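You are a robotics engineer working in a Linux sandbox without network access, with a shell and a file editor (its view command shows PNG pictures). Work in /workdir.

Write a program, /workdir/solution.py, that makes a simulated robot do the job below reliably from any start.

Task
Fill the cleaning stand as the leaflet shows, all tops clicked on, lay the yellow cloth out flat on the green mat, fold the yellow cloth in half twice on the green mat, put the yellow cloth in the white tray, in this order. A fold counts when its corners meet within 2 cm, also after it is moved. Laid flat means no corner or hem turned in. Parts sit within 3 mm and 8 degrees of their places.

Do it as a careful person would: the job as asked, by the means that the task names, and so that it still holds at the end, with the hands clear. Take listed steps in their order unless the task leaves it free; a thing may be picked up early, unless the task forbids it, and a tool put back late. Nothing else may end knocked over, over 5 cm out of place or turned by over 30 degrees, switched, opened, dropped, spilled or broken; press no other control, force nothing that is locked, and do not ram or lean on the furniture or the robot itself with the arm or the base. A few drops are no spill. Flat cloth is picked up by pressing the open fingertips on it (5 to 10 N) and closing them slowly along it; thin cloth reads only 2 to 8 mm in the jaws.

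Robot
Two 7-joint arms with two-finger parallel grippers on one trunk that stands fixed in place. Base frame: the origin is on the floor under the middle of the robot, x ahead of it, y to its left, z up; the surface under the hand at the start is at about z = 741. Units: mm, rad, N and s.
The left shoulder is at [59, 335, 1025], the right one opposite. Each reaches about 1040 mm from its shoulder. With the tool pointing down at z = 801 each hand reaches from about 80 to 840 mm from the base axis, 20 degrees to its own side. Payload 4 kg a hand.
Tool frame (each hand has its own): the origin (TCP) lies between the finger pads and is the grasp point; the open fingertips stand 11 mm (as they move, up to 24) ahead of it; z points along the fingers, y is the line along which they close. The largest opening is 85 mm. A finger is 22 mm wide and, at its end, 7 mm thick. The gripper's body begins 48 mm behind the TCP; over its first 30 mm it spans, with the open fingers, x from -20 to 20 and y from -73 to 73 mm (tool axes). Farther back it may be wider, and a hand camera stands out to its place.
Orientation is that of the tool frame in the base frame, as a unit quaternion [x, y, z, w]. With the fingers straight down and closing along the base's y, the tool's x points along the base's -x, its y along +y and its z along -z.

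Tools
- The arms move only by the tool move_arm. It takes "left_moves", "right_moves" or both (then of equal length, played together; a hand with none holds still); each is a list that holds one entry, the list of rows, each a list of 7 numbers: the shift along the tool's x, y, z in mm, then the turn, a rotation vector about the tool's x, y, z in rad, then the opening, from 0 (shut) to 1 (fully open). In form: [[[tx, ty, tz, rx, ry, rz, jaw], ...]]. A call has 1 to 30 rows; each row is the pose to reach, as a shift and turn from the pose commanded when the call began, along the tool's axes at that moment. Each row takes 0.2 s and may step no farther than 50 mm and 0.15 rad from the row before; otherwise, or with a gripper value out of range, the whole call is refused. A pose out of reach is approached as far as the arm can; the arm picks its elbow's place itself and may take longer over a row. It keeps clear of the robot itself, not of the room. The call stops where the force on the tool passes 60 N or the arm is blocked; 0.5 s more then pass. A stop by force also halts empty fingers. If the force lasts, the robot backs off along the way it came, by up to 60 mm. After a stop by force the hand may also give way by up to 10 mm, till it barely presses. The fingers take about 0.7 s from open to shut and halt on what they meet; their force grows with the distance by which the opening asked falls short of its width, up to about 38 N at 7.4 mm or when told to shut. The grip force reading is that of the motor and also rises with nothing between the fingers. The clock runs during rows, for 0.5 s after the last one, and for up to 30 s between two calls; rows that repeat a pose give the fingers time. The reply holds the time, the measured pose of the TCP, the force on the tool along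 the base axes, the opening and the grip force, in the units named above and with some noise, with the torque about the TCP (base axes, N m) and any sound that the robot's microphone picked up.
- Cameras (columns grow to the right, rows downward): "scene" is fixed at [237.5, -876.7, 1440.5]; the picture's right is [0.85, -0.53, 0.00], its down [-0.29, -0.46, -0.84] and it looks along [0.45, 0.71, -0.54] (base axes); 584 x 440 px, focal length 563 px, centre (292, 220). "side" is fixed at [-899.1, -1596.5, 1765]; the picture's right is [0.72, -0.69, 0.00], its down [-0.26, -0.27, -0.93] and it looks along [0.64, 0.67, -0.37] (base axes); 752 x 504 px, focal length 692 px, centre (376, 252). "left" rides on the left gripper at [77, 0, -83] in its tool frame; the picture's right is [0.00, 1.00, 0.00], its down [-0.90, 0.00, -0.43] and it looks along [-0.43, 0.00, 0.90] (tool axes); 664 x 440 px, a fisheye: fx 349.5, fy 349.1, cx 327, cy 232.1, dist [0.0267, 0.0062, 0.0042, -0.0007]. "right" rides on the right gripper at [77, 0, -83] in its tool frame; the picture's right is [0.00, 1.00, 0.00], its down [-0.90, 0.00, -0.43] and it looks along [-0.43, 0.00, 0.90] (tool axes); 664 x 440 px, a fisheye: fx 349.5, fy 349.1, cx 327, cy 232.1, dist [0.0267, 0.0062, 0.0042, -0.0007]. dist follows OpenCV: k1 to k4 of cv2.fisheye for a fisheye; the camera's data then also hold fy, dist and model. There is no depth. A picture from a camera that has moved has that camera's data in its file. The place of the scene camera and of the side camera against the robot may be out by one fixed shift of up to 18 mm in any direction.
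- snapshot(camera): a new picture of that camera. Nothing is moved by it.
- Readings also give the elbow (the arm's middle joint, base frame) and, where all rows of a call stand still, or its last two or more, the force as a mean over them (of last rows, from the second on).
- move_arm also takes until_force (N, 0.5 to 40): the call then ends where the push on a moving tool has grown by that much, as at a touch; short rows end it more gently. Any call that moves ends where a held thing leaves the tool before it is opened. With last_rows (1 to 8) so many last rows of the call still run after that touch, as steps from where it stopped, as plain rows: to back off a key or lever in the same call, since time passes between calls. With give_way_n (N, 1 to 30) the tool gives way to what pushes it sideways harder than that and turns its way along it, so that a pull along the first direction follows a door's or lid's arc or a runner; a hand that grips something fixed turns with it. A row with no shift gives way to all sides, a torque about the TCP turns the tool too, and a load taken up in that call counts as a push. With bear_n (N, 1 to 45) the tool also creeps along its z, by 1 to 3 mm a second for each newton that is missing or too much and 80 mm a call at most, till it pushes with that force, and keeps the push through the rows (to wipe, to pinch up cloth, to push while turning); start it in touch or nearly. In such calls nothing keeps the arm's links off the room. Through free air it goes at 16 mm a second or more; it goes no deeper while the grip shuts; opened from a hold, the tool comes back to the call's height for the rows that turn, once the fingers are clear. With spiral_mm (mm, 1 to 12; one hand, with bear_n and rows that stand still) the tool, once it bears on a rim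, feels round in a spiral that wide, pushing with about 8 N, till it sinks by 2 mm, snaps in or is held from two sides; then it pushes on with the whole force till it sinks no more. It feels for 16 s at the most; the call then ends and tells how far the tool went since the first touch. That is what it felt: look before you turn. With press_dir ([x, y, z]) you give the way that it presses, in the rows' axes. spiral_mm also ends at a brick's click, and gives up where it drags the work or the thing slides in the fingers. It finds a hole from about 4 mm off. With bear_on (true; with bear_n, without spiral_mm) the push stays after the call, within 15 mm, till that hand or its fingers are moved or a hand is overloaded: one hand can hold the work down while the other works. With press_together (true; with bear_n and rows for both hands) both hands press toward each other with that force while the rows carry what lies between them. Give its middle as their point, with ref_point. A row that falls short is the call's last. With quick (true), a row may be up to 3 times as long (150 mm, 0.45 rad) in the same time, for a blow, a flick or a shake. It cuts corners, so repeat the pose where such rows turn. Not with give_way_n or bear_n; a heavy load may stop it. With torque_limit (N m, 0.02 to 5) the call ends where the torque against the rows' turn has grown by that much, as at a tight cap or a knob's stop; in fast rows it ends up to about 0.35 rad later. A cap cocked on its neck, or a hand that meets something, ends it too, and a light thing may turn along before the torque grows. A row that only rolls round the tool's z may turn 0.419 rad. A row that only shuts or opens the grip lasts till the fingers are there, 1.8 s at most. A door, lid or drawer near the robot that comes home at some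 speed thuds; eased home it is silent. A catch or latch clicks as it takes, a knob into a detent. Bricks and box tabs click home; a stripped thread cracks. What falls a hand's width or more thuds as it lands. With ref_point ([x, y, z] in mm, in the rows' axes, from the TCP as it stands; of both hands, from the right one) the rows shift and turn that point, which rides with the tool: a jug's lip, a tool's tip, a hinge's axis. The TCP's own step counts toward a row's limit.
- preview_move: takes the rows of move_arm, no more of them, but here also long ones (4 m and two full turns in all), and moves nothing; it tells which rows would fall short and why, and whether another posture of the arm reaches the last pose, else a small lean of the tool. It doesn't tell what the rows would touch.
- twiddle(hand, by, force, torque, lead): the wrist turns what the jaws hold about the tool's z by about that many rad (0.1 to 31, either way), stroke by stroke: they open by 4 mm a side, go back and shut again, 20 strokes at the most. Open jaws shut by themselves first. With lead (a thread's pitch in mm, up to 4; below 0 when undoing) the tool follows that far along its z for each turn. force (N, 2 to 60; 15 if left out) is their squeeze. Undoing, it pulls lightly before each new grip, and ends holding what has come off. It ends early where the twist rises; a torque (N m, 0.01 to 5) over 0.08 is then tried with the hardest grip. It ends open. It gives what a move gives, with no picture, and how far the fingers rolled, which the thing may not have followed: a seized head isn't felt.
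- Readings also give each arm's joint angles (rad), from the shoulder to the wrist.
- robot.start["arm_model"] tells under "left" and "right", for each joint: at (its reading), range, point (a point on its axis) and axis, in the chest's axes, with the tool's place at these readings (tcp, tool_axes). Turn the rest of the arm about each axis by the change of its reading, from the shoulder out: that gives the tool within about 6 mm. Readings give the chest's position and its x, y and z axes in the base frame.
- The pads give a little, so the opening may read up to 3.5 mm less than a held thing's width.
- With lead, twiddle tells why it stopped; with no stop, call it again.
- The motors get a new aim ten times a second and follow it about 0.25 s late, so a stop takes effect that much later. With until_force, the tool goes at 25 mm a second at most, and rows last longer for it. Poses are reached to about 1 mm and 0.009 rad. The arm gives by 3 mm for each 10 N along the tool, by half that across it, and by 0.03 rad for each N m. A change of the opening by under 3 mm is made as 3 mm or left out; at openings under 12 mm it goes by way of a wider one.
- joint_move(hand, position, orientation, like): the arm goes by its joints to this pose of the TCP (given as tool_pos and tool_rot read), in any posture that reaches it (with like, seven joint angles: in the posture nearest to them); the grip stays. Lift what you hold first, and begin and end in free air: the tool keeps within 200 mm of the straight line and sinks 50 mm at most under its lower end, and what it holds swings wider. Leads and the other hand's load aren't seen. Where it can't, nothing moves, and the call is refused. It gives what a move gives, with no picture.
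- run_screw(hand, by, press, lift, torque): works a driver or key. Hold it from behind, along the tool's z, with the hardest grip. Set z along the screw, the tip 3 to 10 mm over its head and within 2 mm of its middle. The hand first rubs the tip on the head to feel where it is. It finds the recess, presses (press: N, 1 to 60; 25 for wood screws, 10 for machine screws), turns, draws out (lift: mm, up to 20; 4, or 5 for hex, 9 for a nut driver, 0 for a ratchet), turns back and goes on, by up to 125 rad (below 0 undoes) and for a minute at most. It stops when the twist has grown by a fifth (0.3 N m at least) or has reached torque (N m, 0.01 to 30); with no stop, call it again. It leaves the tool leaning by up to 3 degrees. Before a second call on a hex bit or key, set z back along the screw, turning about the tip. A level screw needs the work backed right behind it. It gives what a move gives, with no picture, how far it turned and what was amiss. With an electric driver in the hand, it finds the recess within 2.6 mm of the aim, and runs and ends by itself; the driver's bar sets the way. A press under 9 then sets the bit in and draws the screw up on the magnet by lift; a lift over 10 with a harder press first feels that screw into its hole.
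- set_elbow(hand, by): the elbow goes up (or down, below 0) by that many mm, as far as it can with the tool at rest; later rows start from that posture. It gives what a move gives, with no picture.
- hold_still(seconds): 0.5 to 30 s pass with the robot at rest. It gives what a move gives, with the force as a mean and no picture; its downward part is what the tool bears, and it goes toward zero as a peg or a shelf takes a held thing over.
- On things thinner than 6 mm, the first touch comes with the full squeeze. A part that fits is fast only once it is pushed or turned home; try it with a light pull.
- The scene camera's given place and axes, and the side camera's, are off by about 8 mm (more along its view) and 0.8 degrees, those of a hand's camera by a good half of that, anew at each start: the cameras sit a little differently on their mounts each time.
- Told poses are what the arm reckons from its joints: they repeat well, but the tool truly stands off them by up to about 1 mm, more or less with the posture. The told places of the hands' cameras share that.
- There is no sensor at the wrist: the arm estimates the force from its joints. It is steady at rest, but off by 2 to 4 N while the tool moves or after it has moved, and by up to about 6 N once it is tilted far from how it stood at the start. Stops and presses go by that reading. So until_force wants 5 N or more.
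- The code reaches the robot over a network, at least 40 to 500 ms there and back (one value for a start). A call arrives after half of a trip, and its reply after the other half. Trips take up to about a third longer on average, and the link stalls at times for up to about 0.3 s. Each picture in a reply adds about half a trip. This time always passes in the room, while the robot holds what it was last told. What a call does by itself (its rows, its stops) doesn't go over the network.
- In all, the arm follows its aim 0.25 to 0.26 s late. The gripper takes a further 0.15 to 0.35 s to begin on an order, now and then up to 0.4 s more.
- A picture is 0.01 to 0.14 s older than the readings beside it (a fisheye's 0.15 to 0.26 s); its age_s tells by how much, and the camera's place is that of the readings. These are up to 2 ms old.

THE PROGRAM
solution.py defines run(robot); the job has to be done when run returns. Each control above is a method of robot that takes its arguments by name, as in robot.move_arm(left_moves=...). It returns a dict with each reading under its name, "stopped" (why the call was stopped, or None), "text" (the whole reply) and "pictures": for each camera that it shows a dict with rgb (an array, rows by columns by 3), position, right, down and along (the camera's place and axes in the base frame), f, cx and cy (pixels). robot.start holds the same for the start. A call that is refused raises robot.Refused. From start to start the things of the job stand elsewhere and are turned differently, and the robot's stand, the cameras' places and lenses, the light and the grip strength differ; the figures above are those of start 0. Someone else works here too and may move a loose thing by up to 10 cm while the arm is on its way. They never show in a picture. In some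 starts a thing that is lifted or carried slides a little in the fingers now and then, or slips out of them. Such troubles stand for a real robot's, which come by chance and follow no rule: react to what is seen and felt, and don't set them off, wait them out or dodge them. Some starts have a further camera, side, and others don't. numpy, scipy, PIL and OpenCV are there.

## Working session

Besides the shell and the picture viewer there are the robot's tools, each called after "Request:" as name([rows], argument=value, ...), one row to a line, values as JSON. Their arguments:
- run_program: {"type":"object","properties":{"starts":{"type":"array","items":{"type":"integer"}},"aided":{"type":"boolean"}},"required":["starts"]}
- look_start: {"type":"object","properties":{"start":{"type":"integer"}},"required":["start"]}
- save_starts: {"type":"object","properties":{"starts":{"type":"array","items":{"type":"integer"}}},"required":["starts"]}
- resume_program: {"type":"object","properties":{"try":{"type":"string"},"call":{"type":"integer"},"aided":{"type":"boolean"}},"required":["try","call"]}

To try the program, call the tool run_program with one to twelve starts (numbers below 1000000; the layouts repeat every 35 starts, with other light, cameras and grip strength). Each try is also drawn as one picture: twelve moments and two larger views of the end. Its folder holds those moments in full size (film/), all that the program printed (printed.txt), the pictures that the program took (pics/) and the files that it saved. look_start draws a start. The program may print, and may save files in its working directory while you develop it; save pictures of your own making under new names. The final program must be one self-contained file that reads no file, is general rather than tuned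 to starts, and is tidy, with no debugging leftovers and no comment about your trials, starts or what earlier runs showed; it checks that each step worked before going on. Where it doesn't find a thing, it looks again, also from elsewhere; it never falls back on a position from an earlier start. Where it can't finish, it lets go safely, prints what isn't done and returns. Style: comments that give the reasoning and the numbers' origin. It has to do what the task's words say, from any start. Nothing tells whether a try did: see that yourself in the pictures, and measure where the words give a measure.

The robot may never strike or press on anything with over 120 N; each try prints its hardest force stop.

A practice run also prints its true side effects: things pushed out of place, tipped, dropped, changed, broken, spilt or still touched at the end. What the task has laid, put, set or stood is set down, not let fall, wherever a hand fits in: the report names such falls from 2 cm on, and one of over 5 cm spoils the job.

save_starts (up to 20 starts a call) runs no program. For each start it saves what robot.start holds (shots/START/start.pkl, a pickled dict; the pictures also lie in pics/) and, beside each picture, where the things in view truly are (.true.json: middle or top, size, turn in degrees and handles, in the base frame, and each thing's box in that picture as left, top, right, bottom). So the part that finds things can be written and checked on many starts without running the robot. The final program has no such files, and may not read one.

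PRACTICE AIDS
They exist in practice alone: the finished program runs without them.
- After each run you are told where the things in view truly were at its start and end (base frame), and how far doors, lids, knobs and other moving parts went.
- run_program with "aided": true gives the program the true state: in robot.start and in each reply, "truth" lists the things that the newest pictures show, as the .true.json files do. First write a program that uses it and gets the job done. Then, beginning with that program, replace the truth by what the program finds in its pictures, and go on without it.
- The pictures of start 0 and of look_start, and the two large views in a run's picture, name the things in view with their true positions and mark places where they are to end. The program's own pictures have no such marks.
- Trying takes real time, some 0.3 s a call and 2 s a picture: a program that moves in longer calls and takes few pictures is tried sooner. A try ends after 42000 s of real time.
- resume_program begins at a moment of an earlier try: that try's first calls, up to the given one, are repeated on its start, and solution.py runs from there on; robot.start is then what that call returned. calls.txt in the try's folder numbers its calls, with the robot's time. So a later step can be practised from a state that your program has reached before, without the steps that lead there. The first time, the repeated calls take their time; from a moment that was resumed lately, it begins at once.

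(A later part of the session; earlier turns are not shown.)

```bash
cd /workdir && cat dev/src/80_folder.py dev/src/90_main.py
```

```text
# ---------------------------------------------------------------- spreading and folding

MARGIN = 14.0  # from the middle of a finger to the cloth's edge beside it: half its width and 3 mm
OVERHANG = 26.5  # enough of the strip beyond the bench's edge to be gripped; more would droop too far
CLOTH_STEPS = 40  # five will do when all goes well
STRIP_Y = -40.0  # where the strip is laid: the left hand stays well off the stand


class Folder:
    """Spreads, folds and puts away the cloth. Places are in the mat's axes."""

    def __init__(self, rig, bench):
        self.rig, self.mat, self.hands = rig, bench.mat, ClothHands(rig, bench)
        self.place = np.array([-80.0, -370.0, 0.0])  # where to look first
        self.folds = 0  # how often the cloth was folded since it lay flat
        self.shakes = self.lays = 0  # how often it was shaken out, and laid again since
        self.ironings = 0  # a ripple in a corner that outlasts them has to be put up with
        self.open_corner = None  # where the second fold was to bring all corners together
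        self.towed_way = None  # once it is on its way to the tray: from its middle to where both folds meet

    def look(self):
        park(self.rig, "left")
        patch = self.hands.see(self.place)
        self.place = patch.middle
        return patch

    def find_tray(self):
        """Look from two sides, and from more if that doesn't show it."""
        views = []
        for x, y, yaw in ((200, -320, -0.5), (200, -320, 0.3), (100, -430, -0.9), (260, -200, 0.0)):
            views.append(self.rig.look_at("right", self.mat.to_base([x, y, 0]), 380, pitched(self.mat.yaw + yaw, 0.75), 0.36))
            if len(views) > 1 and (tray := search_tray(views, self.mat)):
                return tray
        raise Trouble("the white tray is not in view")

    def lay_abreast(self, end, way, hang, drag, half=0.0, yaw=0.0):
        """Lift the cloth with both hands until it hangs free, turn to face `yaw`, stretch it to twice
        `half` if it is held closer, and lay it out toward `way`; the hands' middle ends at `end`."""
        hands = self.hands
        middle, apart, facing = hands.grips()
        hands.carry({hand: [(at_height(hands.tips(hand), max(90, middle[2])), hands.yaw(hand), 0)] for hand in HANDS})
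        top, *path = laying_path(np.array(end, float), way, hang, drag)
        places = np.linspace(at_height(middle, max(middle[2], top[2])), top, 7)
        hands.carry_abreast(list(zip(places, np.linspace(facing, yaw, 7))), apart)
        hands.widen(half)
        half = hands.grips()[1] if half > apart else apart
        print('abreast', half, *[self.rig.force(h) for h in HANDS]); CLOTH_(self.mat, 'hang') #DEV
        hands.carry_abreast([(place, yaw) for place in path], half, stride=25)
        self.place = at_height(end - way * hang / 3, 0)

    def take_hold(self, patch):
        """Get the cloth into the right hand by as few layers as can be: layers that are crushed
        together stay puckered. Best is a smooth place, else a heap's rim."""
        hands, (smooth, radius) = self.hands, patch.smooth_place()
        heaped = radius < 52
        tips = [patch.outline[np.argmax(patch.outline @ heading(2.0 - 1.3 * k))] for k in range(5 * heaped)]
        spots = [(tip + 30 * patch.inward(tip), bearing(patch.inward(tip))) for tip in tips]
        poses = []
        for spot, way in spots + [(smooth, 0.8 * self.shakes), (patch.middle, 0.0)]:
            with contextlib.suppress(Trouble):
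                yaws = sorted(wrap(way + np.array([0, np.pi])), key=lambda yaw: abs(yaw + 0.3))
                poses.append(hands.pinch_pose("right", spot, yaws))
        if not poses:
            raise Trouble("there is no place to take hold of the cloth")
        pos, rot = poses[self.shakes % len(poses)]
        self.shakes += 1
        hands.approach(patch, {"right": (pos, rot)}, 0)
        self.rig.go("right", pos + 12 * UP, rot, stride=12)
        if not (heaped and hands.shut_on("right")):  # a pleat that stands up needs no pressing
            hands.gather({"right": (pos, rot)})
        hands.carry({"right": [(at_height(place, z), hands.yaw("right"), 0)
                               for place, z in ((hands.tips("right"), 70), (patch.middle, 300))]})

    def shake_out(self, patch):
        """Passed from hand to hand by whatever hangs lowest, the cloth untangles and comes to hang by two
        opposite corners. Whatever fails after that, one hand keeps its corner, and the passing goes on."""
        hands = self.hands
        self.folds, self.towed_way, self.lays = 0, None, 0
        self.take_hold(patch)
        for attempt in range(5):
            if self.rig.state['time_s'] > TIME_LIMIT: raise Trouble('dev time limit') #DEV
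            if firm := "left" in hands.holding:  # only a corner that was taken in the air is sure to stand a pull
                hands.hand_over("right")
            hands.hand_over("left")
            if hands.grips()[1] > 135 and self.rig.opening("left") < 2.6:  # it hung long, and this is one layer
                try:
                    hands.widen(190 * firm)
                    self.change_to_next_corner(attempt)
                    return self.lay_flat(CLOTH / 2 - 22, 25)
                except Trouble as trouble:
                    print('TROUBLE', trouble) #DEV
                    if not hands.keep_one_hold():
                        raise
        raise Trouble("the cloth stays tangled")

    def change_to_next_corner(self, attempt):
        """Laid out by two opposite corners, the cloth is a triangle of two layers. The right hand
        changes over to its apex, which is a neighbour of the left hand's corner."""
        hands, held = self.hands, np.array([10.0, 165.0, 0.0])
        # It starts low and in front of the bench: drawn up over the edge, the apex can't be tucked under.
        self.lay_abreast(held - hands.grips()[1] * LEFT + (TRAY_RIM + 5) * UP, AHEAD, 140, 190)
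        hands.release(["right"])
        patch = hands.see(held - [75, 225, 0], whole=False)
        corner = patch.next_corner(held)
        along = corner.edges[1]
        print('next', corner.tip, corner.flaw, norm(corner.tip - held), along @ unit(held - corner.tip)) #DEV
        if corner.flaw > 2 + attempt / 2:  # if no better one comes, a blunt one has to do
            raise Trouble("no second corner lies open")
        grip = corner.tip + MARGIN * along + (6 + PINCH / 2) * across(-along)
        hands.pinch(patch, {"right": hands.pinch_pose("right", grip, bearing(-along) + np.array([0, 0.3, 0.6, 0.9]))}, 0)

    def poses_abreast(self, left, right, shift, turns=None):
        """For a pinch with both hands at the ends of a line, moved by `shift`. Each hand's camera stands
        that turn off the way which the pair faces: if not given, outward, but never toward the wrists' stops."""
        along = unit(left - right)
        facing = bearing(-across(along))
        turns = turns or ((np.pi / 2, -np.pi / 2) if abs(facing) < 0.6 else [-np.copysign(np.pi / 2, facing)] * 2)
        grips = (left - MARGIN * along + shift, right + MARGIN * along + shift)
        poses = {hand: self.hands.pinch_pose(hand, grip, [facing + own]) for hand, grip, own in zip(HANDS, grips, turns)}
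        if abs(facing) > 1.9 or not self.rig.arms_fit(poses):
            raise Trouble("the arms would be in each other's way")
        return poses

    def lay_flat(self, half=0.0, y=0.0):
        """Lay the cloth, held by two corners, toward the robot and on over the bench's edge, where the
        pinched hem falls out by its weight. Then draw it back onto the mat, pressing on its far corners.
        One hand or the other has it all the time, so it can't slide off the bench."""
        hands = self.hands
        self.lay_abreast([BENCH_FRONT - 30, y, 20], -AHEAD, 255, 110, half)
        hands.release(["left"])
        patch = hands.see([-140, y + 70, 0], whole=False, hand="left")
        if patch.area < 0.4 * CLOTH ** 2:
            raise Trouble("the cloth lies doubled")
        inner = patch.inner(21)
        right = inner[np.argmax(inner @ (AHEAD - LEFT))]
        crowding = np.maximum(180 - np.linalg.norm(inner - right, axis=1), 0)  # the hands need that much room
        starts = {"left": inner[np.argmax(inner @ (AHEAD + LEFT) - 20 * crowding)], "right": right}
        spin, goals = 0.0, {hand: (CLOTH / 2 - 22) * (AHEAD + side * LEFT) - 30 * AHEAD for hand, side in SIDES.items()}
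        if norm(starts["left"] - right) < 0.72 * CLOTH:
            # The left side is turned in. The right one is swung round to where both hands can take it.
            spin = np.clip(-0.42 - bearing(right - hands.tips("right")), -0.8, 0)
            goals = {hand: [73, -138, 0] + turn(spin * UP) @ (start - right) for hand, start in starts.items()}
        print('tug', starts, goals, spin) #DEV
        poses = {hand: hands.pose(start, turn(-spin * UP) @ hands.pinch_pose(hand, goals[hand], [0, -0.8], 15)[1])
                 for hand, start in starts.items()}
        for hand, pose in poses.items():
            if hand in hands.holding:
                hands.release([hand])
            hands.approach(patch, {hand: pose}, 0, 0)
            hands.touch(hand, *pose)
        hands.slide({hand: goals[hand] - starts[hand] for hand in HANDS},
                    [(share, 0, 0) for share in (0, 0, *np.linspace(0, 1, 20), 1, 1)], spin, bear_n=6)
        self.place = -30 * AHEAD

    def spread(self, patch):
        """One step toward a flat cloth: it is laid again from one of its edges, ironed, or else shaken out."""
        self.folds, self.towed_way, self.lays = 0, None, self.lays + 1
        plans = []
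        for left, right in patch.true_edges():
            side = (right - left) / CLOTH
            # Best is an edge of full length; the right one turns the cloth, so other corners hang free next.
            merit = across(side)[1] + 15 * min(norm(side), 0.97)
            with contextlib.suppress(Trouble):
                plans.append((merit, self.poses_abreast(left, right, (8 + PINCH / 2) * unit(across(side)))))
        print('edges', [round(bearing(across(b - a)), 1) for a, b in patch.true_edges()]) #DEV
        # The near corners have just hung free, and two more layings open the far ones, unless they are puckered.
        worst = max(patch.four_corners()[:2 if self.lays < 3 else 4], key=lambda corner: corner.flaw)
        if (not plans or self.lays == 3) and patch.area > 0.93 * CLOTH ** 2 and worst.flaw > 1:
            print('IRON') #DEV
            self.ironings += 1
            self.hands.iron(patch, worst)
        elif not plans or self.lays > 5 or patch.area < 0.55 * CLOTH ** 2:
            self.shake_out(patch)
        else:
            _, poses = max(plans, key=lambda plan: plan[0])
            print('facing %.1f' % bearing(across((poses['right'][0] - poses['left'][0]) @ self.mat.rot))) #DEV
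            self.hands.pinch(patch, poses)
            self.lay_flat()

    def fold_once(self, patch):
        """Lifted by its middle line, the cloth hangs in two equal halves. It is laid on the mat so, with
        an end of that strip toward the robot, and then drawn on till this end is over the bench's edge."""
        hands = self.hands
        near_left, near_right, far_right, far_left = (corner.point for corner in patch.four_corners())
        hands.pinch(patch, self.poses_abreast((near_left + far_left) / 2, (near_right + far_right) / 2, 0, [-np.pi / 2] * 2))
        end = np.array([BENCH_FRONT - OVERHANG + CLOTH / 2, STRIP_Y - CLOTH / 4 + PINCH / 2, 8])
        self.lay_abreast(end + [85, 85, 0], -LEFT, (CLOTH - PINCH) / 2, 70, yaw=np.pi / 2)
        self.rig.fingers(HANDS, [0] * 5)  # time to settle
        # The lower half lags as it is drawn along; the last stretch, straight across, brings it back in line.
        hands.carry_abreast([(end + 35 * LEFT, np.pi / 2), (end, np.pi / 2)], hands.grips()[1], stride=25)
        self.place = at_height(end + CLOTH / 6 * LEFT, 0)
        # The fold stands between the fingers; as they open, the rear ones tip it over.
        hands.slide(dict.fromkeys(HANDS, -LEFT),
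                    [(2, 0, 20), (6, 0, 40), (14, 0, 60), (24, 0, 60), (34, 2, 60), (44, 10, 60), (48, 30, 60)])

    def fold_again(self, patch):
        """From both sides the hands take the strip's overhanging end by its faces, which is the one sure way
        to get both layers, and turn it over onto the far end by rolling their wrists."""
        rig, mat, way = self.rig, self.mat, -patch.box()[1]
        corners = dict(zip(("right", "left"), (corner.point for corner in patch.four_corners()[2:])))

        def pose(hand, inside, z, opening, angle=0.0, forward=0.0, dip=0.47):
            """With the lower fingertip that far inside the strip's side, after that much of the half turn."""
            side, share = SIDES[hand], (1 - np.cos(angle)) / 2
            # The fingers' links pass the bench with 3 mm to spare. The new fold's bulge takes up
            # 2 mm, and when the end is let go its stiffer right side draws it over by 6.
            run = (corners[hand][0] - BENCH_FRONT + 23) / way[0]
            tip = (corners[hand] + (share * (2 * run - CLOTH - 2) - run + forward) * way
                   + (6 * share - side * inside) * across(way) + z * UP)
            dip += 0.25 * (angle / np.pi - np.sin(angle))  # as little as keeps the hand off the bench
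            rot = (turn((mat.yaw + share * bearing(way)) * UP) @ turn(side * dip * AHEAD) @ turn(angle * LEFT)
                   @ np.column_stack([AHEAD, side * UP, -side * LEFT]))
            return mat.to_base(tip) + rot @ [0, np.copysign(opening / 2, rot[2, 1]), -tip_ahead(opening)], rot

        def move(stages):
            rows = {hand: [(*rig.row_to(hand, *pose(hand, *stage)), stage[2]) for stage in stages + stages[-1:] * 2]
                    for hand in HANDS}
            if (stopped := rig.send(rows)) and self.hands.holding:
                raise Trouble(stopped)

        for hand in ("right", "left"):
            rig.jaws[hand] = 60
            rig.swing_to(hand, *pose(hand, -70, 80, 60, forward=55))
        # The wrists go down first: level with the shoulders, they would be too near to them.
        rig.travel({hand: [pose(hand, -60, 50, 60, forward=run, dip=0.1) for run in (40, 0)] for hand in HANDS},
                   stride=25, within=1.5)
        rig.travel({hand: [pose(hand, -35, -40, 60), pose(hand, 22, -40, 60)] for hand in HANDS}, stride=10, until_force=14)
        [rig.look(h) for h in HANDS] #DEV
        # The lower fingers lift the end off the bench; pressed down past its edge, it would buckle.
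        move([(22, 5 - 45 * opening / 60, opening) for opening in np.linspace(54, TWO_LAYERS, 10)])
        print('faces', [(rig.opening(h), rig.state[h + '_gripper_force']) for h in HANDS]); CLOTH_(mat, 'shut') #DEV
        self.hands.holding = set(HANDS)
        self.hands.check_hold()
        arc = [(27, 5 + 11 * angle / np.pi + 100 * np.sin(angle), TWO_LAYERS, angle) for angle in np.linspace(0, np.pi, 27)[1:]]
        move(arc)
        print('flipped', [(rig.opening(h), rig.force(h)) for h in HANDS]); CLOTH_(mat, 'flipped') #DEV
        self.hands.holding = set()
        move([(27, 16, opening, np.pi) for opening in (12, 20, 28, 36, 36, 36)])
        [rig.look(h) for h in HANDS]; CLOTH_(mat, 'opened', False) #DEV
        move([(inside, 16, 36, np.pi) for inside in np.linspace(27, -45, 12)])
        self.hands.lift(HANDS)
        self.place = (corners["left"] + corners["right"]) / 2 - CLOTH / 4 * way
        self.open_corner = corners["left"]

    def put_away(self, patch):
        """Hung up, the folded cloth would fall open. So it is towed, lying, by the corner where all its
        layers are joined. It follows like a trailer of 100 mm, which runs 0.12 rad askew."""
        hands, (centre, yaw) = self.hands, self.hands.tray
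        corner = patch.farthest(self.towed_way).point
        way = unit(corner - patch.middle)
        hands.pinch_corner(patch, corner, -way)
        first = at_height(hands.tips("right"), 0) - 100 * way
        diagonal = min(yaw + np.pi / 4 * np.array([-3, -1, 1]), key=lambda angle: abs(angle - bearing(centre - first)))
        final, height = diagonal + 0.12, TRAY_RIM + 25
        last = centre + 38 * heading(diagonal + 0.15) - 100 * heading(final)
        course = bearing(last - first) if norm(last - first) > 120 else bearing(way)
        stages = ([(first, angle, 20 + 28 * (norm(last - first) < 250)) for angle in np.linspace(bearing(way), course, 5)]
                  + [(axle, course, height) for axle in np.linspace(first, last, 8)[1:]]
                  + [(last, angle, height - 5) for angle in np.linspace(course, final, 4)[1:]] + [(last, final, 22)])
        print('tow', np.degrees([bearing(way), course, diagonal])) #DEV
        try:
            hands.carry({"right": [(axle + 100 * heading(angle) + z * UP, angle + np.pi / 2, 0)
                                   for axle, angle, z in stages]}, stride=15)
        finally:
            self.towed_way = heading(hands.yaw("right") - np.pi / 2)
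            self.place = at_height(hands.tips("right"), 0) - 60 * self.towed_way
        print('towed'); self.rig.look('right'); CLOTH_(self.mat, 'towed', False) #DEV
        hands.release(["right"], 30)

    def is_strip(self, patch):
        """Whether the first fold is good and has its end over the bench's edge."""
        overhangs = [BENCH_FRONT + CLOTH - corner.point[0] for corner in patch.four_corners()[2:]]
        print('overhangs', overhangs) #DEV
        return (patch.is_rectangle(CLOTH - 4, CLOTH / 2, less=24) and patch.creases() < 200
                and np.allclose(overhangs, OVERHANG, atol=10))

    def is_folded(self, patch):
        """Whether the second fold is good: square, smooth, and with no corner beyond the others."""
        beyond = patch.four_corners()[3].point - self.open_corner
        print('beyond', beyond) #DEV
        return patch.is_rectangle(CLOTH / 2, CLOTH / 2) and patch.creases() < 200 and beyond.max() < 17

    def step(self, afresh):
        """Look at the cloth and do what comes next; tells whether all is done."""
        if self.hands.tray is None or self.folds == 2:
            park(self.rig, "left")
            self.hands.tray = self.find_tray()
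        patch = self.look()
        on_mat = square_radius(patch.outline, np.zeros(3), 0) < self.mat.half + 5
        if afresh:
            self.shake_out(patch)
        elif self.towed_way is not None and patch.is_rectangle(CLOTH / 2, CLOTH / 2, less=25, more=12, share=0.85):
            print('in tray', square_radius(patch.outline, *self.hands.tray) - TRAY / 2) #DEV
            if square_radius(patch.outline, *self.hands.tray) < TRAY / 2 + 5:
                return True
            self.put_away(patch)
        elif self.folds == 2 and on_mat and self.is_folded(patch):
            self.towed_way = -AHEAD - LEFT
            self.put_away(patch)
        elif self.folds == 1 and self.is_strip(patch):
            self.fold_again(patch)
            self.folds = 2
        elif on_mat and patch.is_flat(1 + self.ironings / 4):
            print('FLAT', patch.creases()) #DEV
            self.fold_once(patch)
            self.folds = 1
        else:
            self.spread(patch)
        return False

    def finish(self):
        setbacks = 0  # in a row; after three, the cloth is taken up afresh
        for _ in range(CLOTH_STEPS):
            try:
                print('=====', self.folds, self.rig.state['time_s']) #DEV
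                if self.step(afresh=setbacks > 2):
                    return
                setbacks = 0
            except Trouble as trouble:
                print('TROUBLE', trouble) #DEV
                setbacks += 1
                self.hands.let_go()
                if setbacks > 7:
                    raise
            if self.rig.state['time_s'] > TIME_LIMIT: raise Trouble('dev time limit') #DEV
        raise Trouble("the cloth takes too many tries")

# ---------------------------------------------------------------- the whole job

def survey_mat(rig, x, y):
    """Look for the mat round that place, and calibrate both hand cameras on it from several sides."""
    bench_z = 741.0  # as given; the fit finds the true height
    park(rig, "right")
    mat = rough_mat([rig.look_at("left", np.array([x, y, bench_z]), 420, pitched(-0.6, 0.3))], bench_z)
    views = []
    for hand, side in (("left", 1), ("right", -1)):
        for distance, yaw, lean in ((370, -2.2, 0.2), (290, -1.2, 0.35), (390, 0, 0.1), (250, 0, 0.4), (330, 1.2, 0.1)):
            target = mat.centre + [-40, 50 * side, 0]
            out = rig.arms[hand].outward(target)
            views.append(rig.look_at(hand, target, distance, tool_rot(out + side * yaw, lean * heading(out))))
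            mat = rough_mat(views, bench_z) if len(views) > 2 else mat
        park(rig, hand)
    mat, rig.mounts = calibrate(views, mat)
    rig.wall_y = min(mat.to_base([x, WALL, 0])[1] for x in (-450, -150))
    # The left hand does the fine work: close views of one edge pin its camera down at that range.
    edge = mat.to_base([-mat.half, 0, 0])
    for yaw in (2.0, 0.0, -2.0):
        rig.swing_to("left", edge + 170 * UP, tool_rot(rig.arms["left"].outward(edge) + yaw))
        rig.go("left", edge + 65 * UP)
        views.append(rig.look("left"))
        rig.go("left", edge + 170 * UP, within=10)
    mat, rig.mounts = calibrate(views, mat)
    print('mat', mat.centre, np.degrees(mat.yaw), mat.half * 2, *[m * [1, 1, 1, 57, 57, 57, 100] for m in rig.mounts.values()], np.median(abs(calibrate.fit.fun))); SAVE(mat, rig.mounts) #DEV
    return mat


def find_mat(rig):
    """First straight ahead, then elsewhere on the bench."""
    for x, y in ((600, 0), (620, 200), (600, -180), (760, 60)):
        with contextlib.suppress(Trouble):
            return survey_mat(rig, x, y)
    raise Trouble("the green mat is not in view")


def run(robot):
    rig = Rig(robot)
    to_do = ["fill the cleaning stand", "spread, fold and put away the yellow cloth"]
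    try:
        bench = Bench(find_mat(rig))
        Fitter(rig, bench).fill()
        to_do.pop(0)
        print('STAND DONE') #DEV
        Folder(rig, bench).finish()
        print("Done.")
    except Trouble as trouble:
        print(f"Not done: {'; '.join(to_do)}. Reason: {trouble}.")
    for hand in HANDS:
        with contextlib.suppress(Trouble):
            park(rig, hand)
```

```bash
cd /workdir && cat dev/src/20_arm.py && cat dev/e20.py dev/build.sh dev/ed.py
```

```text
# ---------------------------------------------------------------- arms

ASIDE = {"left": 0.0, "right": 0.3}  # when both hands work together, the right elbow makes room for the left wrist


class Arm:
    """Kinematics of one arm, from robot.start["arm_model"]."""

    def __init__(self, start, hand):
        model = start["arm_model"][hand]
        origin, axes = np.array(start["chest position"]), np.array(start["chest axes"])
        self.zero = np.array(model["at"])
        self.limits = np.array(model["range"])
        self.points = origin + np.array(model["point"]) @ axes
        self.axes = unit(np.array(model["axis"]) @ axes)
        self.tcp = origin + np.array(model["tcp"]) @ axes
        self.tool = Rotation.from_matrix((np.array(model["tool_axes"]) @ axes).T).as_matrix()
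        self.shoulder, elbow, wrist = self.points[[1, 3, 5]]
        self.span = norm(elbow - self.shoulder) + norm(wrist - elbow)
        self.hand_length = norm(self.tcp - wrist)

    def forward(self, joints):
        """TCP, tool axes, and a point on and the direction of every joint's axis."""
        rot, shift, points, axes = np.eye(3), np.zeros(3), [], []
        for point, axis, angle in zip(self.points, self.axes, joints - self.zero):
            points.append(rot @ point + shift)
            axes.append(rot @ axis)
            step = turn(axis * angle)
            shift, rot = shift + rot @ (point - step @ point), rot @ step
        return rot @ self.tcp + shift, rot @ self.tool, np.array(points), np.array(axes)

    def follow(self, joints, pos, rot, elbow_y=None, rounds=3):
        """Joint angles at a nearby pose, by least joint motion as the robot picks them;
        with elbow_y, the one posture that has the elbow at that y."""
        for _ in range(rounds):
            tcp, tool, points, axes = self.forward(joints)
            jacobian = np.vstack([np.cross(axes, tcp - points).T / 1000, axes.T])
            error = np.r_[(pos - tcp) / 1000, cv2.Rodrigues(rot @ tool.T)[0].ravel()]
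            if elbow_y is not None:
                sway = np.cross(axes, points[3] - points)[:, 1] * (np.arange(7) < 3) / 1000
                jacobian = np.vstack([jacobian, sway])
                error = np.r_[error, np.clip(elbow_y - points[3, 1], -20, 20) / 1000]
            damped = jacobian @ jacobian.T + 1e-5 * np.eye(len(error))
            step = jacobian.T @ np.linalg.solve(damped, error)
            joints = joints + step * min(1.0, 0.5 / max(np.abs(step).max(), 1e-9))
        return joints

    def posture(self, pos, rot, elbow_y):
        """Joint angles for any pose, elbow up: followed from a plain posture with the fingers down."""
        joints = np.array([0.0, 0.6, 0.0, 1.3, 0.0, 1.24, 0.0])
        plain = self.forward(joints)[:2]
        for share in np.linspace(0, 1, 20):
            joints = self.follow(joints, *self.between(plain, (pos, rot), share), elbow_y)
        return joints

    def give(self, joints, force):
        """How far a force on the TCP bends the arm. These joint stiffnesses (N mm per rad)
        match the stated 3 mm for 10 N, and show that it bends outward as well as up."""
        tcp, _, points, axes = self.forward(joints)
        levers = np.cross(axes, tcp - points)
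        return levers.T @ (levers @ force / np.repeat([1.8e6, 5e5], [4, 3]))

    def wrist(self, pos, rot):
        return pos - self.hand_length * rot[:, 2]

    def spare_reach(self, pos, rot):
        """How much farther from the shoulder the wrist could be."""
        return self.span - norm(self.wrist(pos, rot) - self.shoulder)

    def within_reach(self, pos, rot):
        """The position, drawn in toward the shoulder at the same height if it is too far."""
        pos = np.array(pos, float)
        for _ in range(4):
            pos += heading(self.outward(self.wrist(pos, rot))) * min(self.spare_reach(pos, rot) - 20, 0)
        return pos

    def outward(self, pos):
        return bearing(pos - self.shoulder)

    def between(self, start, end, share):
        """The pose that share of the way from one pose to another. The wrist's stop lies
        where the camera faces the shoulder, so a large turn goes round the other way."""
        numbers = []
        for pos, rot in (start, end):
            yaw, lean = yaw_and_lean(rot)
            numbers.append(np.r_[pos, self.outward(pos) + wrap(yaw - self.outward(pos)), lean])
        change = numbers[1] - numbers[0]
        if abs(wrap(change[3])) < 0.6:
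            change[3] = wrap(change[3])
        mixed = numbers[0] + share * change
        return mixed[:3], tool_rot(mixed[3], mixed[4:])


class Rig:
    """The robot, moved by poses in the base frame."""

    def __init__(self, robot):
        self.robot = robot
        self.state = robot.start
        self.arms = {hand: Arm(robot.start, hand) for hand in HANDS}
        self.jaws = {hand: FULL_OPENING for hand in HANDS}
        self.mounts = {hand: np.zeros(7) for hand in HANDS}
        self.clicks = 0
        self.wall_y = 400.0  # beside the left elbow; on the safe side until the mat is found

    def pos(self, hand):
        return np.array(self.state[hand + "_tool_pos"], float)

    def rot(self, hand):
        return Rotation.from_quat(self.state[hand + "_tool_rot"]).as_matrix()

    def pose(self, hand):
        return self.pos(hand), self.rot(hand)

    def joints(self, hand):
        return np.array(self.state[hand + "_joint angles"], float)

    def opening(self, hand):
        return self.state[hand + "_opening"]

    def force(self, hand):
        return np.array(self.state[hand + "_contact_force"], float)

    def look(self, hand):
        picture = self.robot.snapshot(camera=hand)["pictures"][hand]
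        return View(picture, hand, self.pose(hand), self.opening(hand), self.mounts[hand])

    def steps(self, routes, stride):
        """Cut routes (hand: list of poses, played together) into rows of at most
        `stride` mm and 0.13 rad, which leaves room under the limit of 0.15 rad."""
        rows = {hand: [] for hand in routes}
        here = {hand: self.pose(hand) for hand in routes}
        for leg in zip(*routes.values()):
            count = 1
            for hand, goal in zip(routes, leg):
                probe = [self.arms[hand].between(here[hand], goal, s)[1] for s in np.linspace(0, 1, 5)]
                angle = 4 * max(norm(rotvec_of(a.T @ b)) for a, b in zip(probe, probe[1:]))
                count = max(count, int(np.ceil(max(norm(goal[0] - here[hand][0]) / stride, angle / 0.13))))
            for hand, goal in zip(routes, leg):
                rows[hand] += [self.arms[hand].between(here[hand], goal, (k + 1) / count) for k in range(count)]
                here[hand] = goal
        return rows

    def row_to(self, hand, pos, rot):
        """The shift and turn, in the tool's axes, from where the hand is to that pose."""
        return (pos - self.pos(hand)) @ self.rot(hand), rotvec_of(self.rot(hand).T @ rot)

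    def send(self, rows, **options):
        """One move_arm call; rows are (shift, turn, opening in mm) in the tool's axes."""
        moves = {hand + "_moves": [[[*map(float, shift), *map(float, spin), float(np.clip(jaw / FULL_OPENING, 0, 1))]
                                    for shift, spin, jaw in own]] for hand, own in rows.items()}
        try:
            self.state = self.robot.move_arm(**moves, **options)
        except self.robot.Refused as refusal:
            raise Trouble(f"a move was refused: {refusal}") from None
        for hand, own in rows.items():
            self.jaws[hand] = own[-1][2]
        self.clicks += any(word in str(self.state.get("heard")) for word in ("snap", "click"))
        return self.state["stopped"]

    def play(self, routes, stride=45.0, jaw=None, **options):
        """Run routes; returns why the robot stopped early, or None. Two resting rows end
        them, because pictures lag the readings and the arm takes that long to settle."""
        poses = {hand: own + own[-1:] * 2 for hand, own in self.steps(routes, stride).items()}
        if not self.spares_wall(poses.get("left", [])):
            raise Trouble("the left elbow would come too near the wall")
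        while any(poses.values()):
            rows = {hand: [(*self.row_to(hand, *pose), self.jaws[hand] if jaw is None else jaw) for pose in own[:30]]
                    for hand, own in poses.items()}
            # A rotation vector flips over at half a turn, so a call ends before that.
            count = min(next((k for k, row in enumerate(own) if norm(row[1]) > 2.9), len(own))
                        for own in rows.values())
            stopped = self.send({hand: own[:max(count, 1)] for hand, own in rows.items()}, **options)
            if stopped:
                return stopped
            poses = {hand: own[max(count, 1):] for hand, own in poses.items()}
        return None

    def travel(self, routes, within=3.0, **options):
        """Run routes through free air, and make sure that the hands arrive."""
        for _ in range(3):
            if stopped := self.play(routes, **options):
                raise Trouble(stopped)
            routes = {hand: own[-1:] for hand, own in routes.items()}
            miss = max(norm(self.pos(hand) - own[0][0]) for hand, own in routes.items())
            if miss < within:
                return
        if miss > max(within, 3):
            raise Trouble(f"a hand stays {miss:.0f} mm short of its aim")

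    def go(self, hand, pos, rot=None, **options):
        self.travel({hand: [(np.asarray(pos, float), self.rot(hand) if rot is None else rot)]}, **options)

    def feel(self, hand, pos, rot=None, force=6.0, stride=4.0):
        """Move slowly until the push has grown by `force`; tells whether it did."""
        goal = (np.asarray(pos, float), self.rot(hand) if rot is None else rot)
        return bool(self.play({hand: [goal]}, stride, until_force=force))

    def fingers(self, hands, openings, **options):
        """Stand still and step the fingers through openings (mm), one a row."""
        still = np.zeros(3)
        return self.send({hand: [(still, still, jaw) for jaw in openings] for hand in hands}, **options)

    def press(self, hand, force, floor):
        """Push down harder and harder, till there is a click, that force is reached or the
        TCP has sunk to the height `floor`; then ease off. The arm is a spring, so the aim
        goes on against the way that it bends or has strayed, which keeps the push straight."""
        clicks, start, jaw = self.clicks, self.pos(hand), self.jaws[hand]
        sunk = still = np.zeros(3)
        for _ in range(14):
            missing = force - self.force(hand)[2]
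            if self.clicks > clicks or missing < 2 or self.pos(hand)[2] < floor:
                break
            bend = self.arms[hand].give(self.joints(hand), min(2 * missing, 16) * UP)
            step = -(bend + at_height(self.pos(hand) - start, 0)) @ self.rot(hand)
            stopped = self.send({hand: [(step * share, still, jaw) for share in (0.5, 1, 1, 1)]})
            sunk = still if stopped else sunk + step  # a stop takes the aim back by itself
            print('press', self.pos(hand) - UP * floor, self.force(hand), self.state.get('heard'), self.opening(hand), (stopped or '')[:70]) #DEV
            if stopped:
                break
        self.send({hand: [(-sunk * share, still, jaw) for share in (0.25, 0.5, 0.75, 1, 1)]})

    def sound_posture(self, hand, pos, rot, aside=0.0):
        """Joint angles with the elbow between shoulder and wrist, and well off the wall;
        or to the right of there by that share of the radius of the circle on which it can swing."""
        arm = self.arms[hand]
        radius = np.sqrt(max(arm.spare_reach(pos, rot), 0) * arm.span / 2)
        midway = (arm.shoulder[1] + arm.wrist(pos, rot)[1]) / 2 - aside * radius
        return arm.posture(pos, rot, np.clip(self.wall_y - 250, midway - 130, midway - 20))

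    def arms_fit(self, poses):
        """Whether both hands can hover over these poses at once: the robot keeps the arms' middle lines 127 mm apart."""
        lines = []
        for hand, (pos, rot) in poses.items():
            tcp, _, points, _ = self.arms[hand].forward(self.sound_posture(hand, pos + 70 * UP, rot, ASIDE[hand]))
            lines.append(np.linspace(points[[3, 5]], [points[5], tcp], 20).reshape(-1, 3))
        return np.linalg.norm(lines[0][:, None] - lines[1], axis=2).min() > 133

    def can_work_at(self, hand, pos, rot):
        """Whether a pose is in reach, off the joints' stops, and with the wrist not so
        straight that small moves would swing the arm about."""
        arm = self.arms[hand]
        if arm.spare_reach(pos, rot) < 10 or abs(wrap(yaw_and_lean(rot)[0] - arm.outward(pos))) > 2.6:
            return False
        joints = self.sound_posture(hand, pos, rot)
        inside = (joints > arm.limits[:, 0] + 0.2) & (joints < arm.limits[:, 1] - [0.2, 0.2, 0.2, 0.15, 0.5, 0.08, 0.2])
        return inside.all() and joints[5] > 0.35 and norm(arm.forward(joints)[0] - pos) < 2

    def swing_to(self, hand, pos, rot, aside=0.0, halvings=2):
        """Go by the joints, high in the air, into a sound posture; rows let the elbow drift.
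        Where the robot finds no way, it goes in shorter stages."""
        like = self.sound_posture(hand, self.arms[hand].within_reach(pos, rot), rot, aside)
        pos, rot = self.arms[hand].forward(like)[:2]
        try:
            self.state = self.robot.joint_move(hand=hand, position=pos.tolist(), like=like.tolist(),
                                               orientation=Rotation.from_matrix(rot).as_quat().tolist())
        except self.robot.Refused:
            if halvings == 0:
                return self.go(hand, pos, rot, within=10)
            self.swing_to(hand, *self.arms[hand].between(self.pose(hand), (pos, rot), 0.5), aside, halvings - 1)
            return self.swing_to(hand, pos, rot, aside, halvings - 1)
        if self.state["stopped"]:
            raise Trouble(self.state["stopped"])
        self.fingers([hand], [self.jaws[hand]])  # time to settle

    def look_at(self, hand, target, distance, rot, slant=0.2):
        """A picture with the target that far away, in the part clear of the fingers;
        a slant of 0.48 would put it in the middle."""
        self.jaws[hand] = FULL_OPENING
        self.swing_to(hand, target - rot @ (distance * unit([-slant, 0, 1]) + HAND_CAMERA), rot)
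        return self.look(hand)

    def spares_wall(self, poses, margin=0.0):
        """Whether the left elbow would stay off the wall through these rows."""
        arm, joints = self.arms["left"], self.joints("left")
        limit = max(self.wall_y - 95 - margin, arm.forward(joints)[2][3, 1] + 5)  # the elbow's shell is 65 mm thick
        for pos, rot in poses:
            joints = arm.follow(joints, pos, rot)
            if arm.forward(joints)[2][3, 1] > limit:
                return False
        return True

TIME_LIMIT=2100
def main(robot): final_run(robot)
#!/bin/bash
# usage: build.sh [experiment.py]  (no arg: final)
cd /workdir
if [ -z "$1" ]; then cat dev/src/*.py | grep -v '#DEV' > solution.py
else cat dev/src/*.py | sed 's/^def run(robot)/def final_run(robot)/' > solution.py; cat dev/logwrap.py "$@" >> solution.py; fi
cat dev/src/*.py > dev/sol.py
python3 -m py_compile solution.py
def sub(f,a,b):
    import glob; f=glob.glob('/workdir/dev/src/%s*.py'%f)[0]; s=open(f).read(); assert s.count(a)==1,(f,a,s.count(a)); open(f,'w').write(s.replace(a,b))
def cut(f,a,b,new):
    import glob; f=glob.glob('/workdir/dev/src/%s*.py'%f)[0]; s=open(f).read(); i=s.index(a); j=s.index(b,i) if b else len(s); open(f,'w').write(s[:i]+new+s[j:])
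```

```bash
cd /workdir && cat dev/src/00_head.py dev/src/05_gripper.py && cat dev/mock.py dev/t_flat3.py dev/t_tow4.py; cat dev/logwrap.py
```

```text
"""Fill the cleaning stand, then spread, fold and put away the yellow cloth."""
import contextlib
import itertools

import cv2
import numpy as np
from scipy import ndimage
from scipy.optimize import least_squares
from scipy.spatial.transform import Rotation

HANDS = ("left", "right")
UP = np.array([0.0, 0.0, 1.0])
FULL_OPENING = 85.0


class Trouble(Exception):
    """A step did not go as planned; whoever catches this looks again and retries."""


# ---------------------------------------------------------------- geometry

def norm(v):
    return float(np.linalg.norm(v))


def unit(v):
    v = np.asarray(v, float)
    return v / np.maximum(np.linalg.norm(v, axis=-1, keepdims=True), 1e-9)


def wrap(angle):
    return (angle + np.pi) % (2 * np.pi) - np.pi


def heading(angle):
    return np.array([np.cos(angle), np.sin(angle), 0.0])


def bearing(v):
    return float(np.arctan2(v[1], v[0]))


def at_height(p, z):
    return np.array([p[0], p[1], z], float)


def turn(rotvec):
    return cv2.Rodrigues(np.asarray(rotvec, float))[0]


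def rotvec_of(rot):
    return Rotation.from_matrix(rot).as_rotvec()


def swing(a, b):
    """Rotation vector of the shortest turn that takes unit vector a to b."""
    axis = np.cross(a, b)
    return unit(axis) * np.arctan2(norm(axis), np.dot(a, b))


def tool_rot(yaw, lean=(0.0, 0.0, 0.0)):
    """Fingers down with the camera's side toward `yaw`, then tipped so that the
    fingers point toward the level vector `lean` by its length in rad."""
    x = heading(yaw)
    return turn(np.cross(lean, UP)) @ np.column_stack([x, np.cross(x, UP), -UP])


def pitched(yaw, pitch):
    """The tool tipped about the line along which it closes; above 0 the camera rises."""
    return tool_rot(yaw, pitch * heading(yaw))


def yaw_and_lean(rot):
    """The inverse of tool_rot."""
    tip = swing(-UP, rot[:, 2])
    return bearing(turn(-tip) @ rot[:, 0]), np.cross(UP, tip)



# ---------------------------------------------------------------- the gripper's shape

HAND_CAMERA = np.array([77.0, 0.0, -83.0])


def tip_ahead(opening):
    """How far the fingertips stand ahead of the TCP. The fingers swing on 57 mm links,
    which gives the stated 24 mm when nearly shut and 11 mm when wide open."""
    return 24 - 57.15 + np.sqrt(57.15 ** 2 - (opening / 2 - 5.8) ** 2)


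def finger_boxes(opening):
    """Boxes (lowest and highest corner, tool axes) round both pads, knuckles and links."""
    half, tip = opening / 2, tip_ahead(opening)
    one = np.array([[[-11, half, tip - 40], [11, half + 12, tip]],
                    [[-14, half, tip - 62], [14, half + 31, tip - 37]],
                    [[-20, 10, -100], [20, 62 + 0.3 * half, tip - 55]]])
    return np.vstack([one, np.sort(one * [1, -1, 1], axis=1)])


# The rest of the hand, measured with the other hand's camera: its body and wrist, the box
# on its back, the camera, and the module above the camera.
HAND_BOXES = np.array([[[-40, -40, -200], [40, 40, -95]], [[-48, -48, -330], [48, 48, -200]],
                       [[-55, -22, -120], [-30, 22, -84]], [[20, -17, -114], [98, 17, -82]],
                       [[30, -48, -168], [80, 48, -140]], [[-20, -35, -100], [20, 35, -48]]], float)


def box_corners(boxes):
    return np.array([list(itertools.product(*box.T)) for box in boxes])


def gap_to_boxes(points, boxes):
    """The least distance from any of the points to any of the boxes; below 0 inside."""
    beyond = np.maximum(boxes[:, 0] - points[:, None], points[:, None] - boxes[:, 1])
    gaps = np.linalg.norm(np.maximum(beyond, 0), axis=2) + np.minimum(beyond.max(axis=2), 0)
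    return float(gaps.min(initial=np.inf))

from t_tand import *
np.set_printoptions(precision=2,suppress=True,linewidth=220)
class Mock:
    class Refused(Exception): pass
    def __init__(s,rig,mat):
        s.rig,s.mat=rig,mat; s.q={h:rig.joints(h) for h in HANDS}; s.jaw={h:85. for h in HANDS}; s.reset(); rig.robot=s; rig.state=s.st()
    def reset(s): s.hist=[]
    def st(s,stop=None):
        d={'stopped':stop,'time_s':0}
        for h in HANDS:
            p,r=s.rig.arms[h].forward(s.q[h])[:2]
            d.update({h+'_tool_pos':p,h+'_tool_rot':Rotation.from_matrix(r).as_quat(),h+'_joint angles':s.q[h].copy(),h+'_gripper_force':5,h+'_opening':max(s.jaw[h],2.3),h+'_contact_force':np.zeros(3)})
        return d
    def note(s): s.hist.append(np.r_[gaps(*[segs(s.rig.arms[h],s.q[h]) for h in HANDS])[0],s.q['left'],s.q['right']])
    def joint_move(s,hand,like,**k): s.q[hand]=np.array(like); s.note(); return s.st()
    def move_arm(s,until_force=None,**k):
        R={h:k[h+'_moves'][0] for h in HANDS if h+'_moves' in k}; P={h:s.rig.arms[h].forward(s.q[h])[:2] for h in R}
        for rows in zip(*R.values()):
            for h,w in zip(R,rows):
                p,r=P[h]; pp,rr=p+r@w[:3],r@turn(w[3:6]); s.q[h]=s.rig.arms[h].follow(s.q[h],pp,rr,rounds=4); s.jaw[h]=w[6]*85
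            s.note()
            if until_force==6 and (pp+tip_ahead(s.jaw[h])*rr[:,2])[2]<s.mat.centre[2]+4: return s.st('touch')
        return s.st()
    def rep(s):
        H=np.array(s.hist); s.reset(); i=H[:,0].argmin()
        return 'gap %d@%d/%d j4 %.2f %.2f j6 %.2f..%.2f j7 %.1f %.1f'%(H[i,0],i,len(H),H[:,4].max(),H[:,11].max(),H[:,[6,13]].min(),H[:,[6,13]].max(),abs(H[:,7]).max(),abs(H[:,14]).max())
class C_:
    def __init__(s,p): s.point=s.tip=np.array([*p,0.])
class FakePatch:
    def __init__(s,cs): s.corners=[C_(c) for c in cs]; s.middle=np.mean([c.tip for c in s.corners],0)
    def still_there(s,*a): return True
    def four_corners(s): return s.corners
    def box(s): return s.middle,-AHEAD,0,0
    def farthest(s,d): return max(s.corners,key=lambda c:c.tip@d)
def mock(k):
    rig,mat,H=world(k); M=Mock(rig,mat); rig.look=lambda h:None; F=Folder(rig,H.bench); F.hands.tray=H.tray
    park(rig,'left'); rig.look_at('right',mat.to_base([-30,0,0]),410,pitched(mat.yaw,.25),.23); M.reset(); return M,F
from t_cal import *
import re,ast,glob
from multiprocessing import Pool
sol.print=lambda *a:0
def one(d):
    r,s=re.findall(r'(\d+)_start(\d+)',d)[0]; tag='%d:%s'%(int(r),s); o=[]
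    D=open(d+'/debug.txt').read().split('\n'); R=load(tag); off=0 if 'mat [' not in ''.join(D[:3]).replace('true mat','') else 1
    for k,l in enumerate(D):
        if '] patch True' not in l or float(l.split()[3])<0.975: continue
        x=D[k+1]; m,p=map(int,re.match(r'\[(\d+)\|p(\d+)',x).groups())
        C=np.array(ast.literal_eval(re.search(r'\[\[.*\]\]',x).group())); V=R.view(p-off); P=Patch(V,R.mat); K=P.four_corners()
        light=cv2.GaussianBlur(sample(np.log(V.colour[...,1]+0.05),V.project(R.mat.to_base(P.grid))),(0,0),1.5); dd=ndimage.distance_transform_edt(P.mask)
        for j,c in enumerate(K):
            st=np.argmin(np.linalg.norm(P.outline-c.tip,axis=1)); reach=np.arange(200); S=[P.outline[(st+w*reach)%len(P.outline)] for w in (1,-1)]
            (a,f,ba),(b,g,bb)=(line_through(q[30:110]) for q in S); pt=a+f*((b-a)@across(g))/min(f@across(g),-0.3); inw=unit(f+g)
            cut=((P.outline-pt)@inw).min(); t=C[np.linalg.norm(C-pt,axis=1).argmin()]
            z=light[(dd>4)&(np.linalg.norm(P.grid-c.point,axis=2)<35)]
            o.append((cut,np.median(z)-z.min(),'%s #%d.%d flaw %.1f true in %2.0f z %2d'%(tag,p-off,j,c.flaw,(at_height(t,0)-pt)@inw,t[2])))
    return o
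ds=[d for run in sys.argv[1:] for d in sorted(glob.glob('/workdir/runs/%03d_start*'%int(run)))]
A=sum(Pool().map(one,ds),[])
print(len(A),np.percentile([a[0] for a in A],[5,50,80,90]),np.percentile([a[1] for a in A],[50,80,90,95]))
for a in sorted(A):
    if a[0]>6 or a[1]>0.1 or int(a[2].split()[-3])>10: print('cut %4.1f dark %.2f %s'%a)
from t_cal import *
import re,ast,glob
for run in sys.argv[1:]:
  for d in sorted(glob.glob('/workdir/runs/%03d_start*'%int(run))):
    r,s=re.findall(r'(\d+)_start(\d+)',d)[0]; tag='%d:%s'%(int(r),s)
    D=open(d+'/debug.txt').read().split('\n')
    for k,l in enumerate(D):
        if '] tow [' not in l: continue
        n=int(re.match(r'\[(\d+)',l)[1]); L=log(tag); R=load(tag)
        while L[n+1][0]=='move_arm' and L[n+1][2]['right_opening']<12: n+=1
        st=L[n][2]; rot=Rotation.from_quat(st['right_tool_rot']).as_matrix()
        print(tag,int(s)%35,l.split('tow')[1],st['right_tool_pos'],'pitch %.2f roll %.2f'%(np.arcsin(rot[2,0]),np.arcsin(rot[2,1])),st['right_opening'],st['right_gripper_force'])

# ---- dev logging wrapper
import pickle as _pk, time as _tm, traceback as _tb
class _Log:
    def __init__(s,robot):
        s._r=robot; s.start=robot.start; s.Refused=robot.Refused; s.log=[('start',{},s._strip(robot.start))]; s.truth={}; s._tr(robot.start)
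    def _tr(s,r):
        t=r.get('truth')
        if t:
            for x in (t['things'] if isinstance(t,dict) else t): s.truth[x['name']]=x
    def _strip(s,r):
        r=dict(r); r['pictures']={c:{k:v for k,v in p.items() if k!='rgb'} for c,p in (r.get('pictures') or {}).items()}; return r
    def __getattr__(s,n):
        f=getattr(s._r,n)
        def call(**kw):
            t=_tm.time()
            try: r=f(**kw)
            except s.Refused as e:
                s.log.append((n,kw,{'refused':str(e)})); raise
            q=s._strip(r); q['real']=_tm.time()-t; s.log.append((n,kw,q)); s._tr(r); return r
        return call
_print=print
_L=[None]
def print(*a):
    with open('debug.txt','a') as f: _print('[%d|p%d]'%(len(_L[0].log)-1,sum(x[0]=='snapshot' for x in _L[0].log)) if _L[0] else '',*a,file=f)
    _last[:]=a
_last=[]
np.set_printoptions(precision=2,suppress=True,linewidth=200)
def run(robot):
    L=_Log(robot); _L[0]=L; t=_tm.time()
    try: main(L)
    except Exception: print(_tb.format_exc()); _print(_tb.format_exc()[-120:]); _last[:]=[]
    finally:
        _pk.dump(L.log,open('log.pkl','wb')); _print('real %.0f s;'%(_tm.time()-t),' '.join(map(str,_last))[:200])
_N=dict(zip([SPRAY,BULB,GLUE,TUBE,BRUSH,SPRAY_CAP,NOZZLE,DROPPER_CAP,SWAB_CAP],['screen spray bottle','dust blower bulb','glue remover bottle','swab tube','lens brush','spray cap','blower nozzle','dropper cap','swab cap']))
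def TRUE(shape):
    t=_L[0].truth.get(_N[shape]); return t and (t['centre'],t['tilt'])
def ERR(p):
    t=_L[0].truth.get(_N[p.shape] if isinstance(p,Part) else 'cleaning stand')
    if not t: return ''
    if isinstance(p,Part): return 'ERR %s tilt %.0f/%d'%(np.round(p.middle-t['centre'],1),np.degrees(np.arccos(np.clip(p.axis[2],-1,1))),t['tilt'])
    return 'ERR %s yaw %.1f'%(np.round(p.top-UP*15-t['centre'],1),np.degrees(wrap(p.yaw-np.radians(t['yaw']))))
def SAVE(mat,mo):
    _pk.dump((np.r_[mat.centre,mat.yaw,2*mat.half],mo),open('cal.pkl','wb')); print('true mat',_L[0].truth.get('green mat'))
def BAD(p):
    t=_L[0].truth.get(_N[p.shape])
    if not t: return False
    ax=UP if t['tilt']<45 else heading(np.radians(t['yaw'])) if t['tilt']<135 else -UP
    return norm(p.middle-t['centre'])>4.5 or p.axis@ax<0.9
def CLOTH_(mat,label='',snap=True):
    if snap: _L[0].snapshot(camera='scene')
    t=_L[0].truth.get('yellow cloth')
    if not t: return None
    c=mat.to_local(np.array(t['own_corners'])); print('CLOTH',label,np.round(c).astype(int).tolist(),t.get('lies_open'),'t',[x[2]['time_s'] for x in _L[0].log if 'time_s' in x[2]][-1]); return c
TIME_LIMIT=1e9
```

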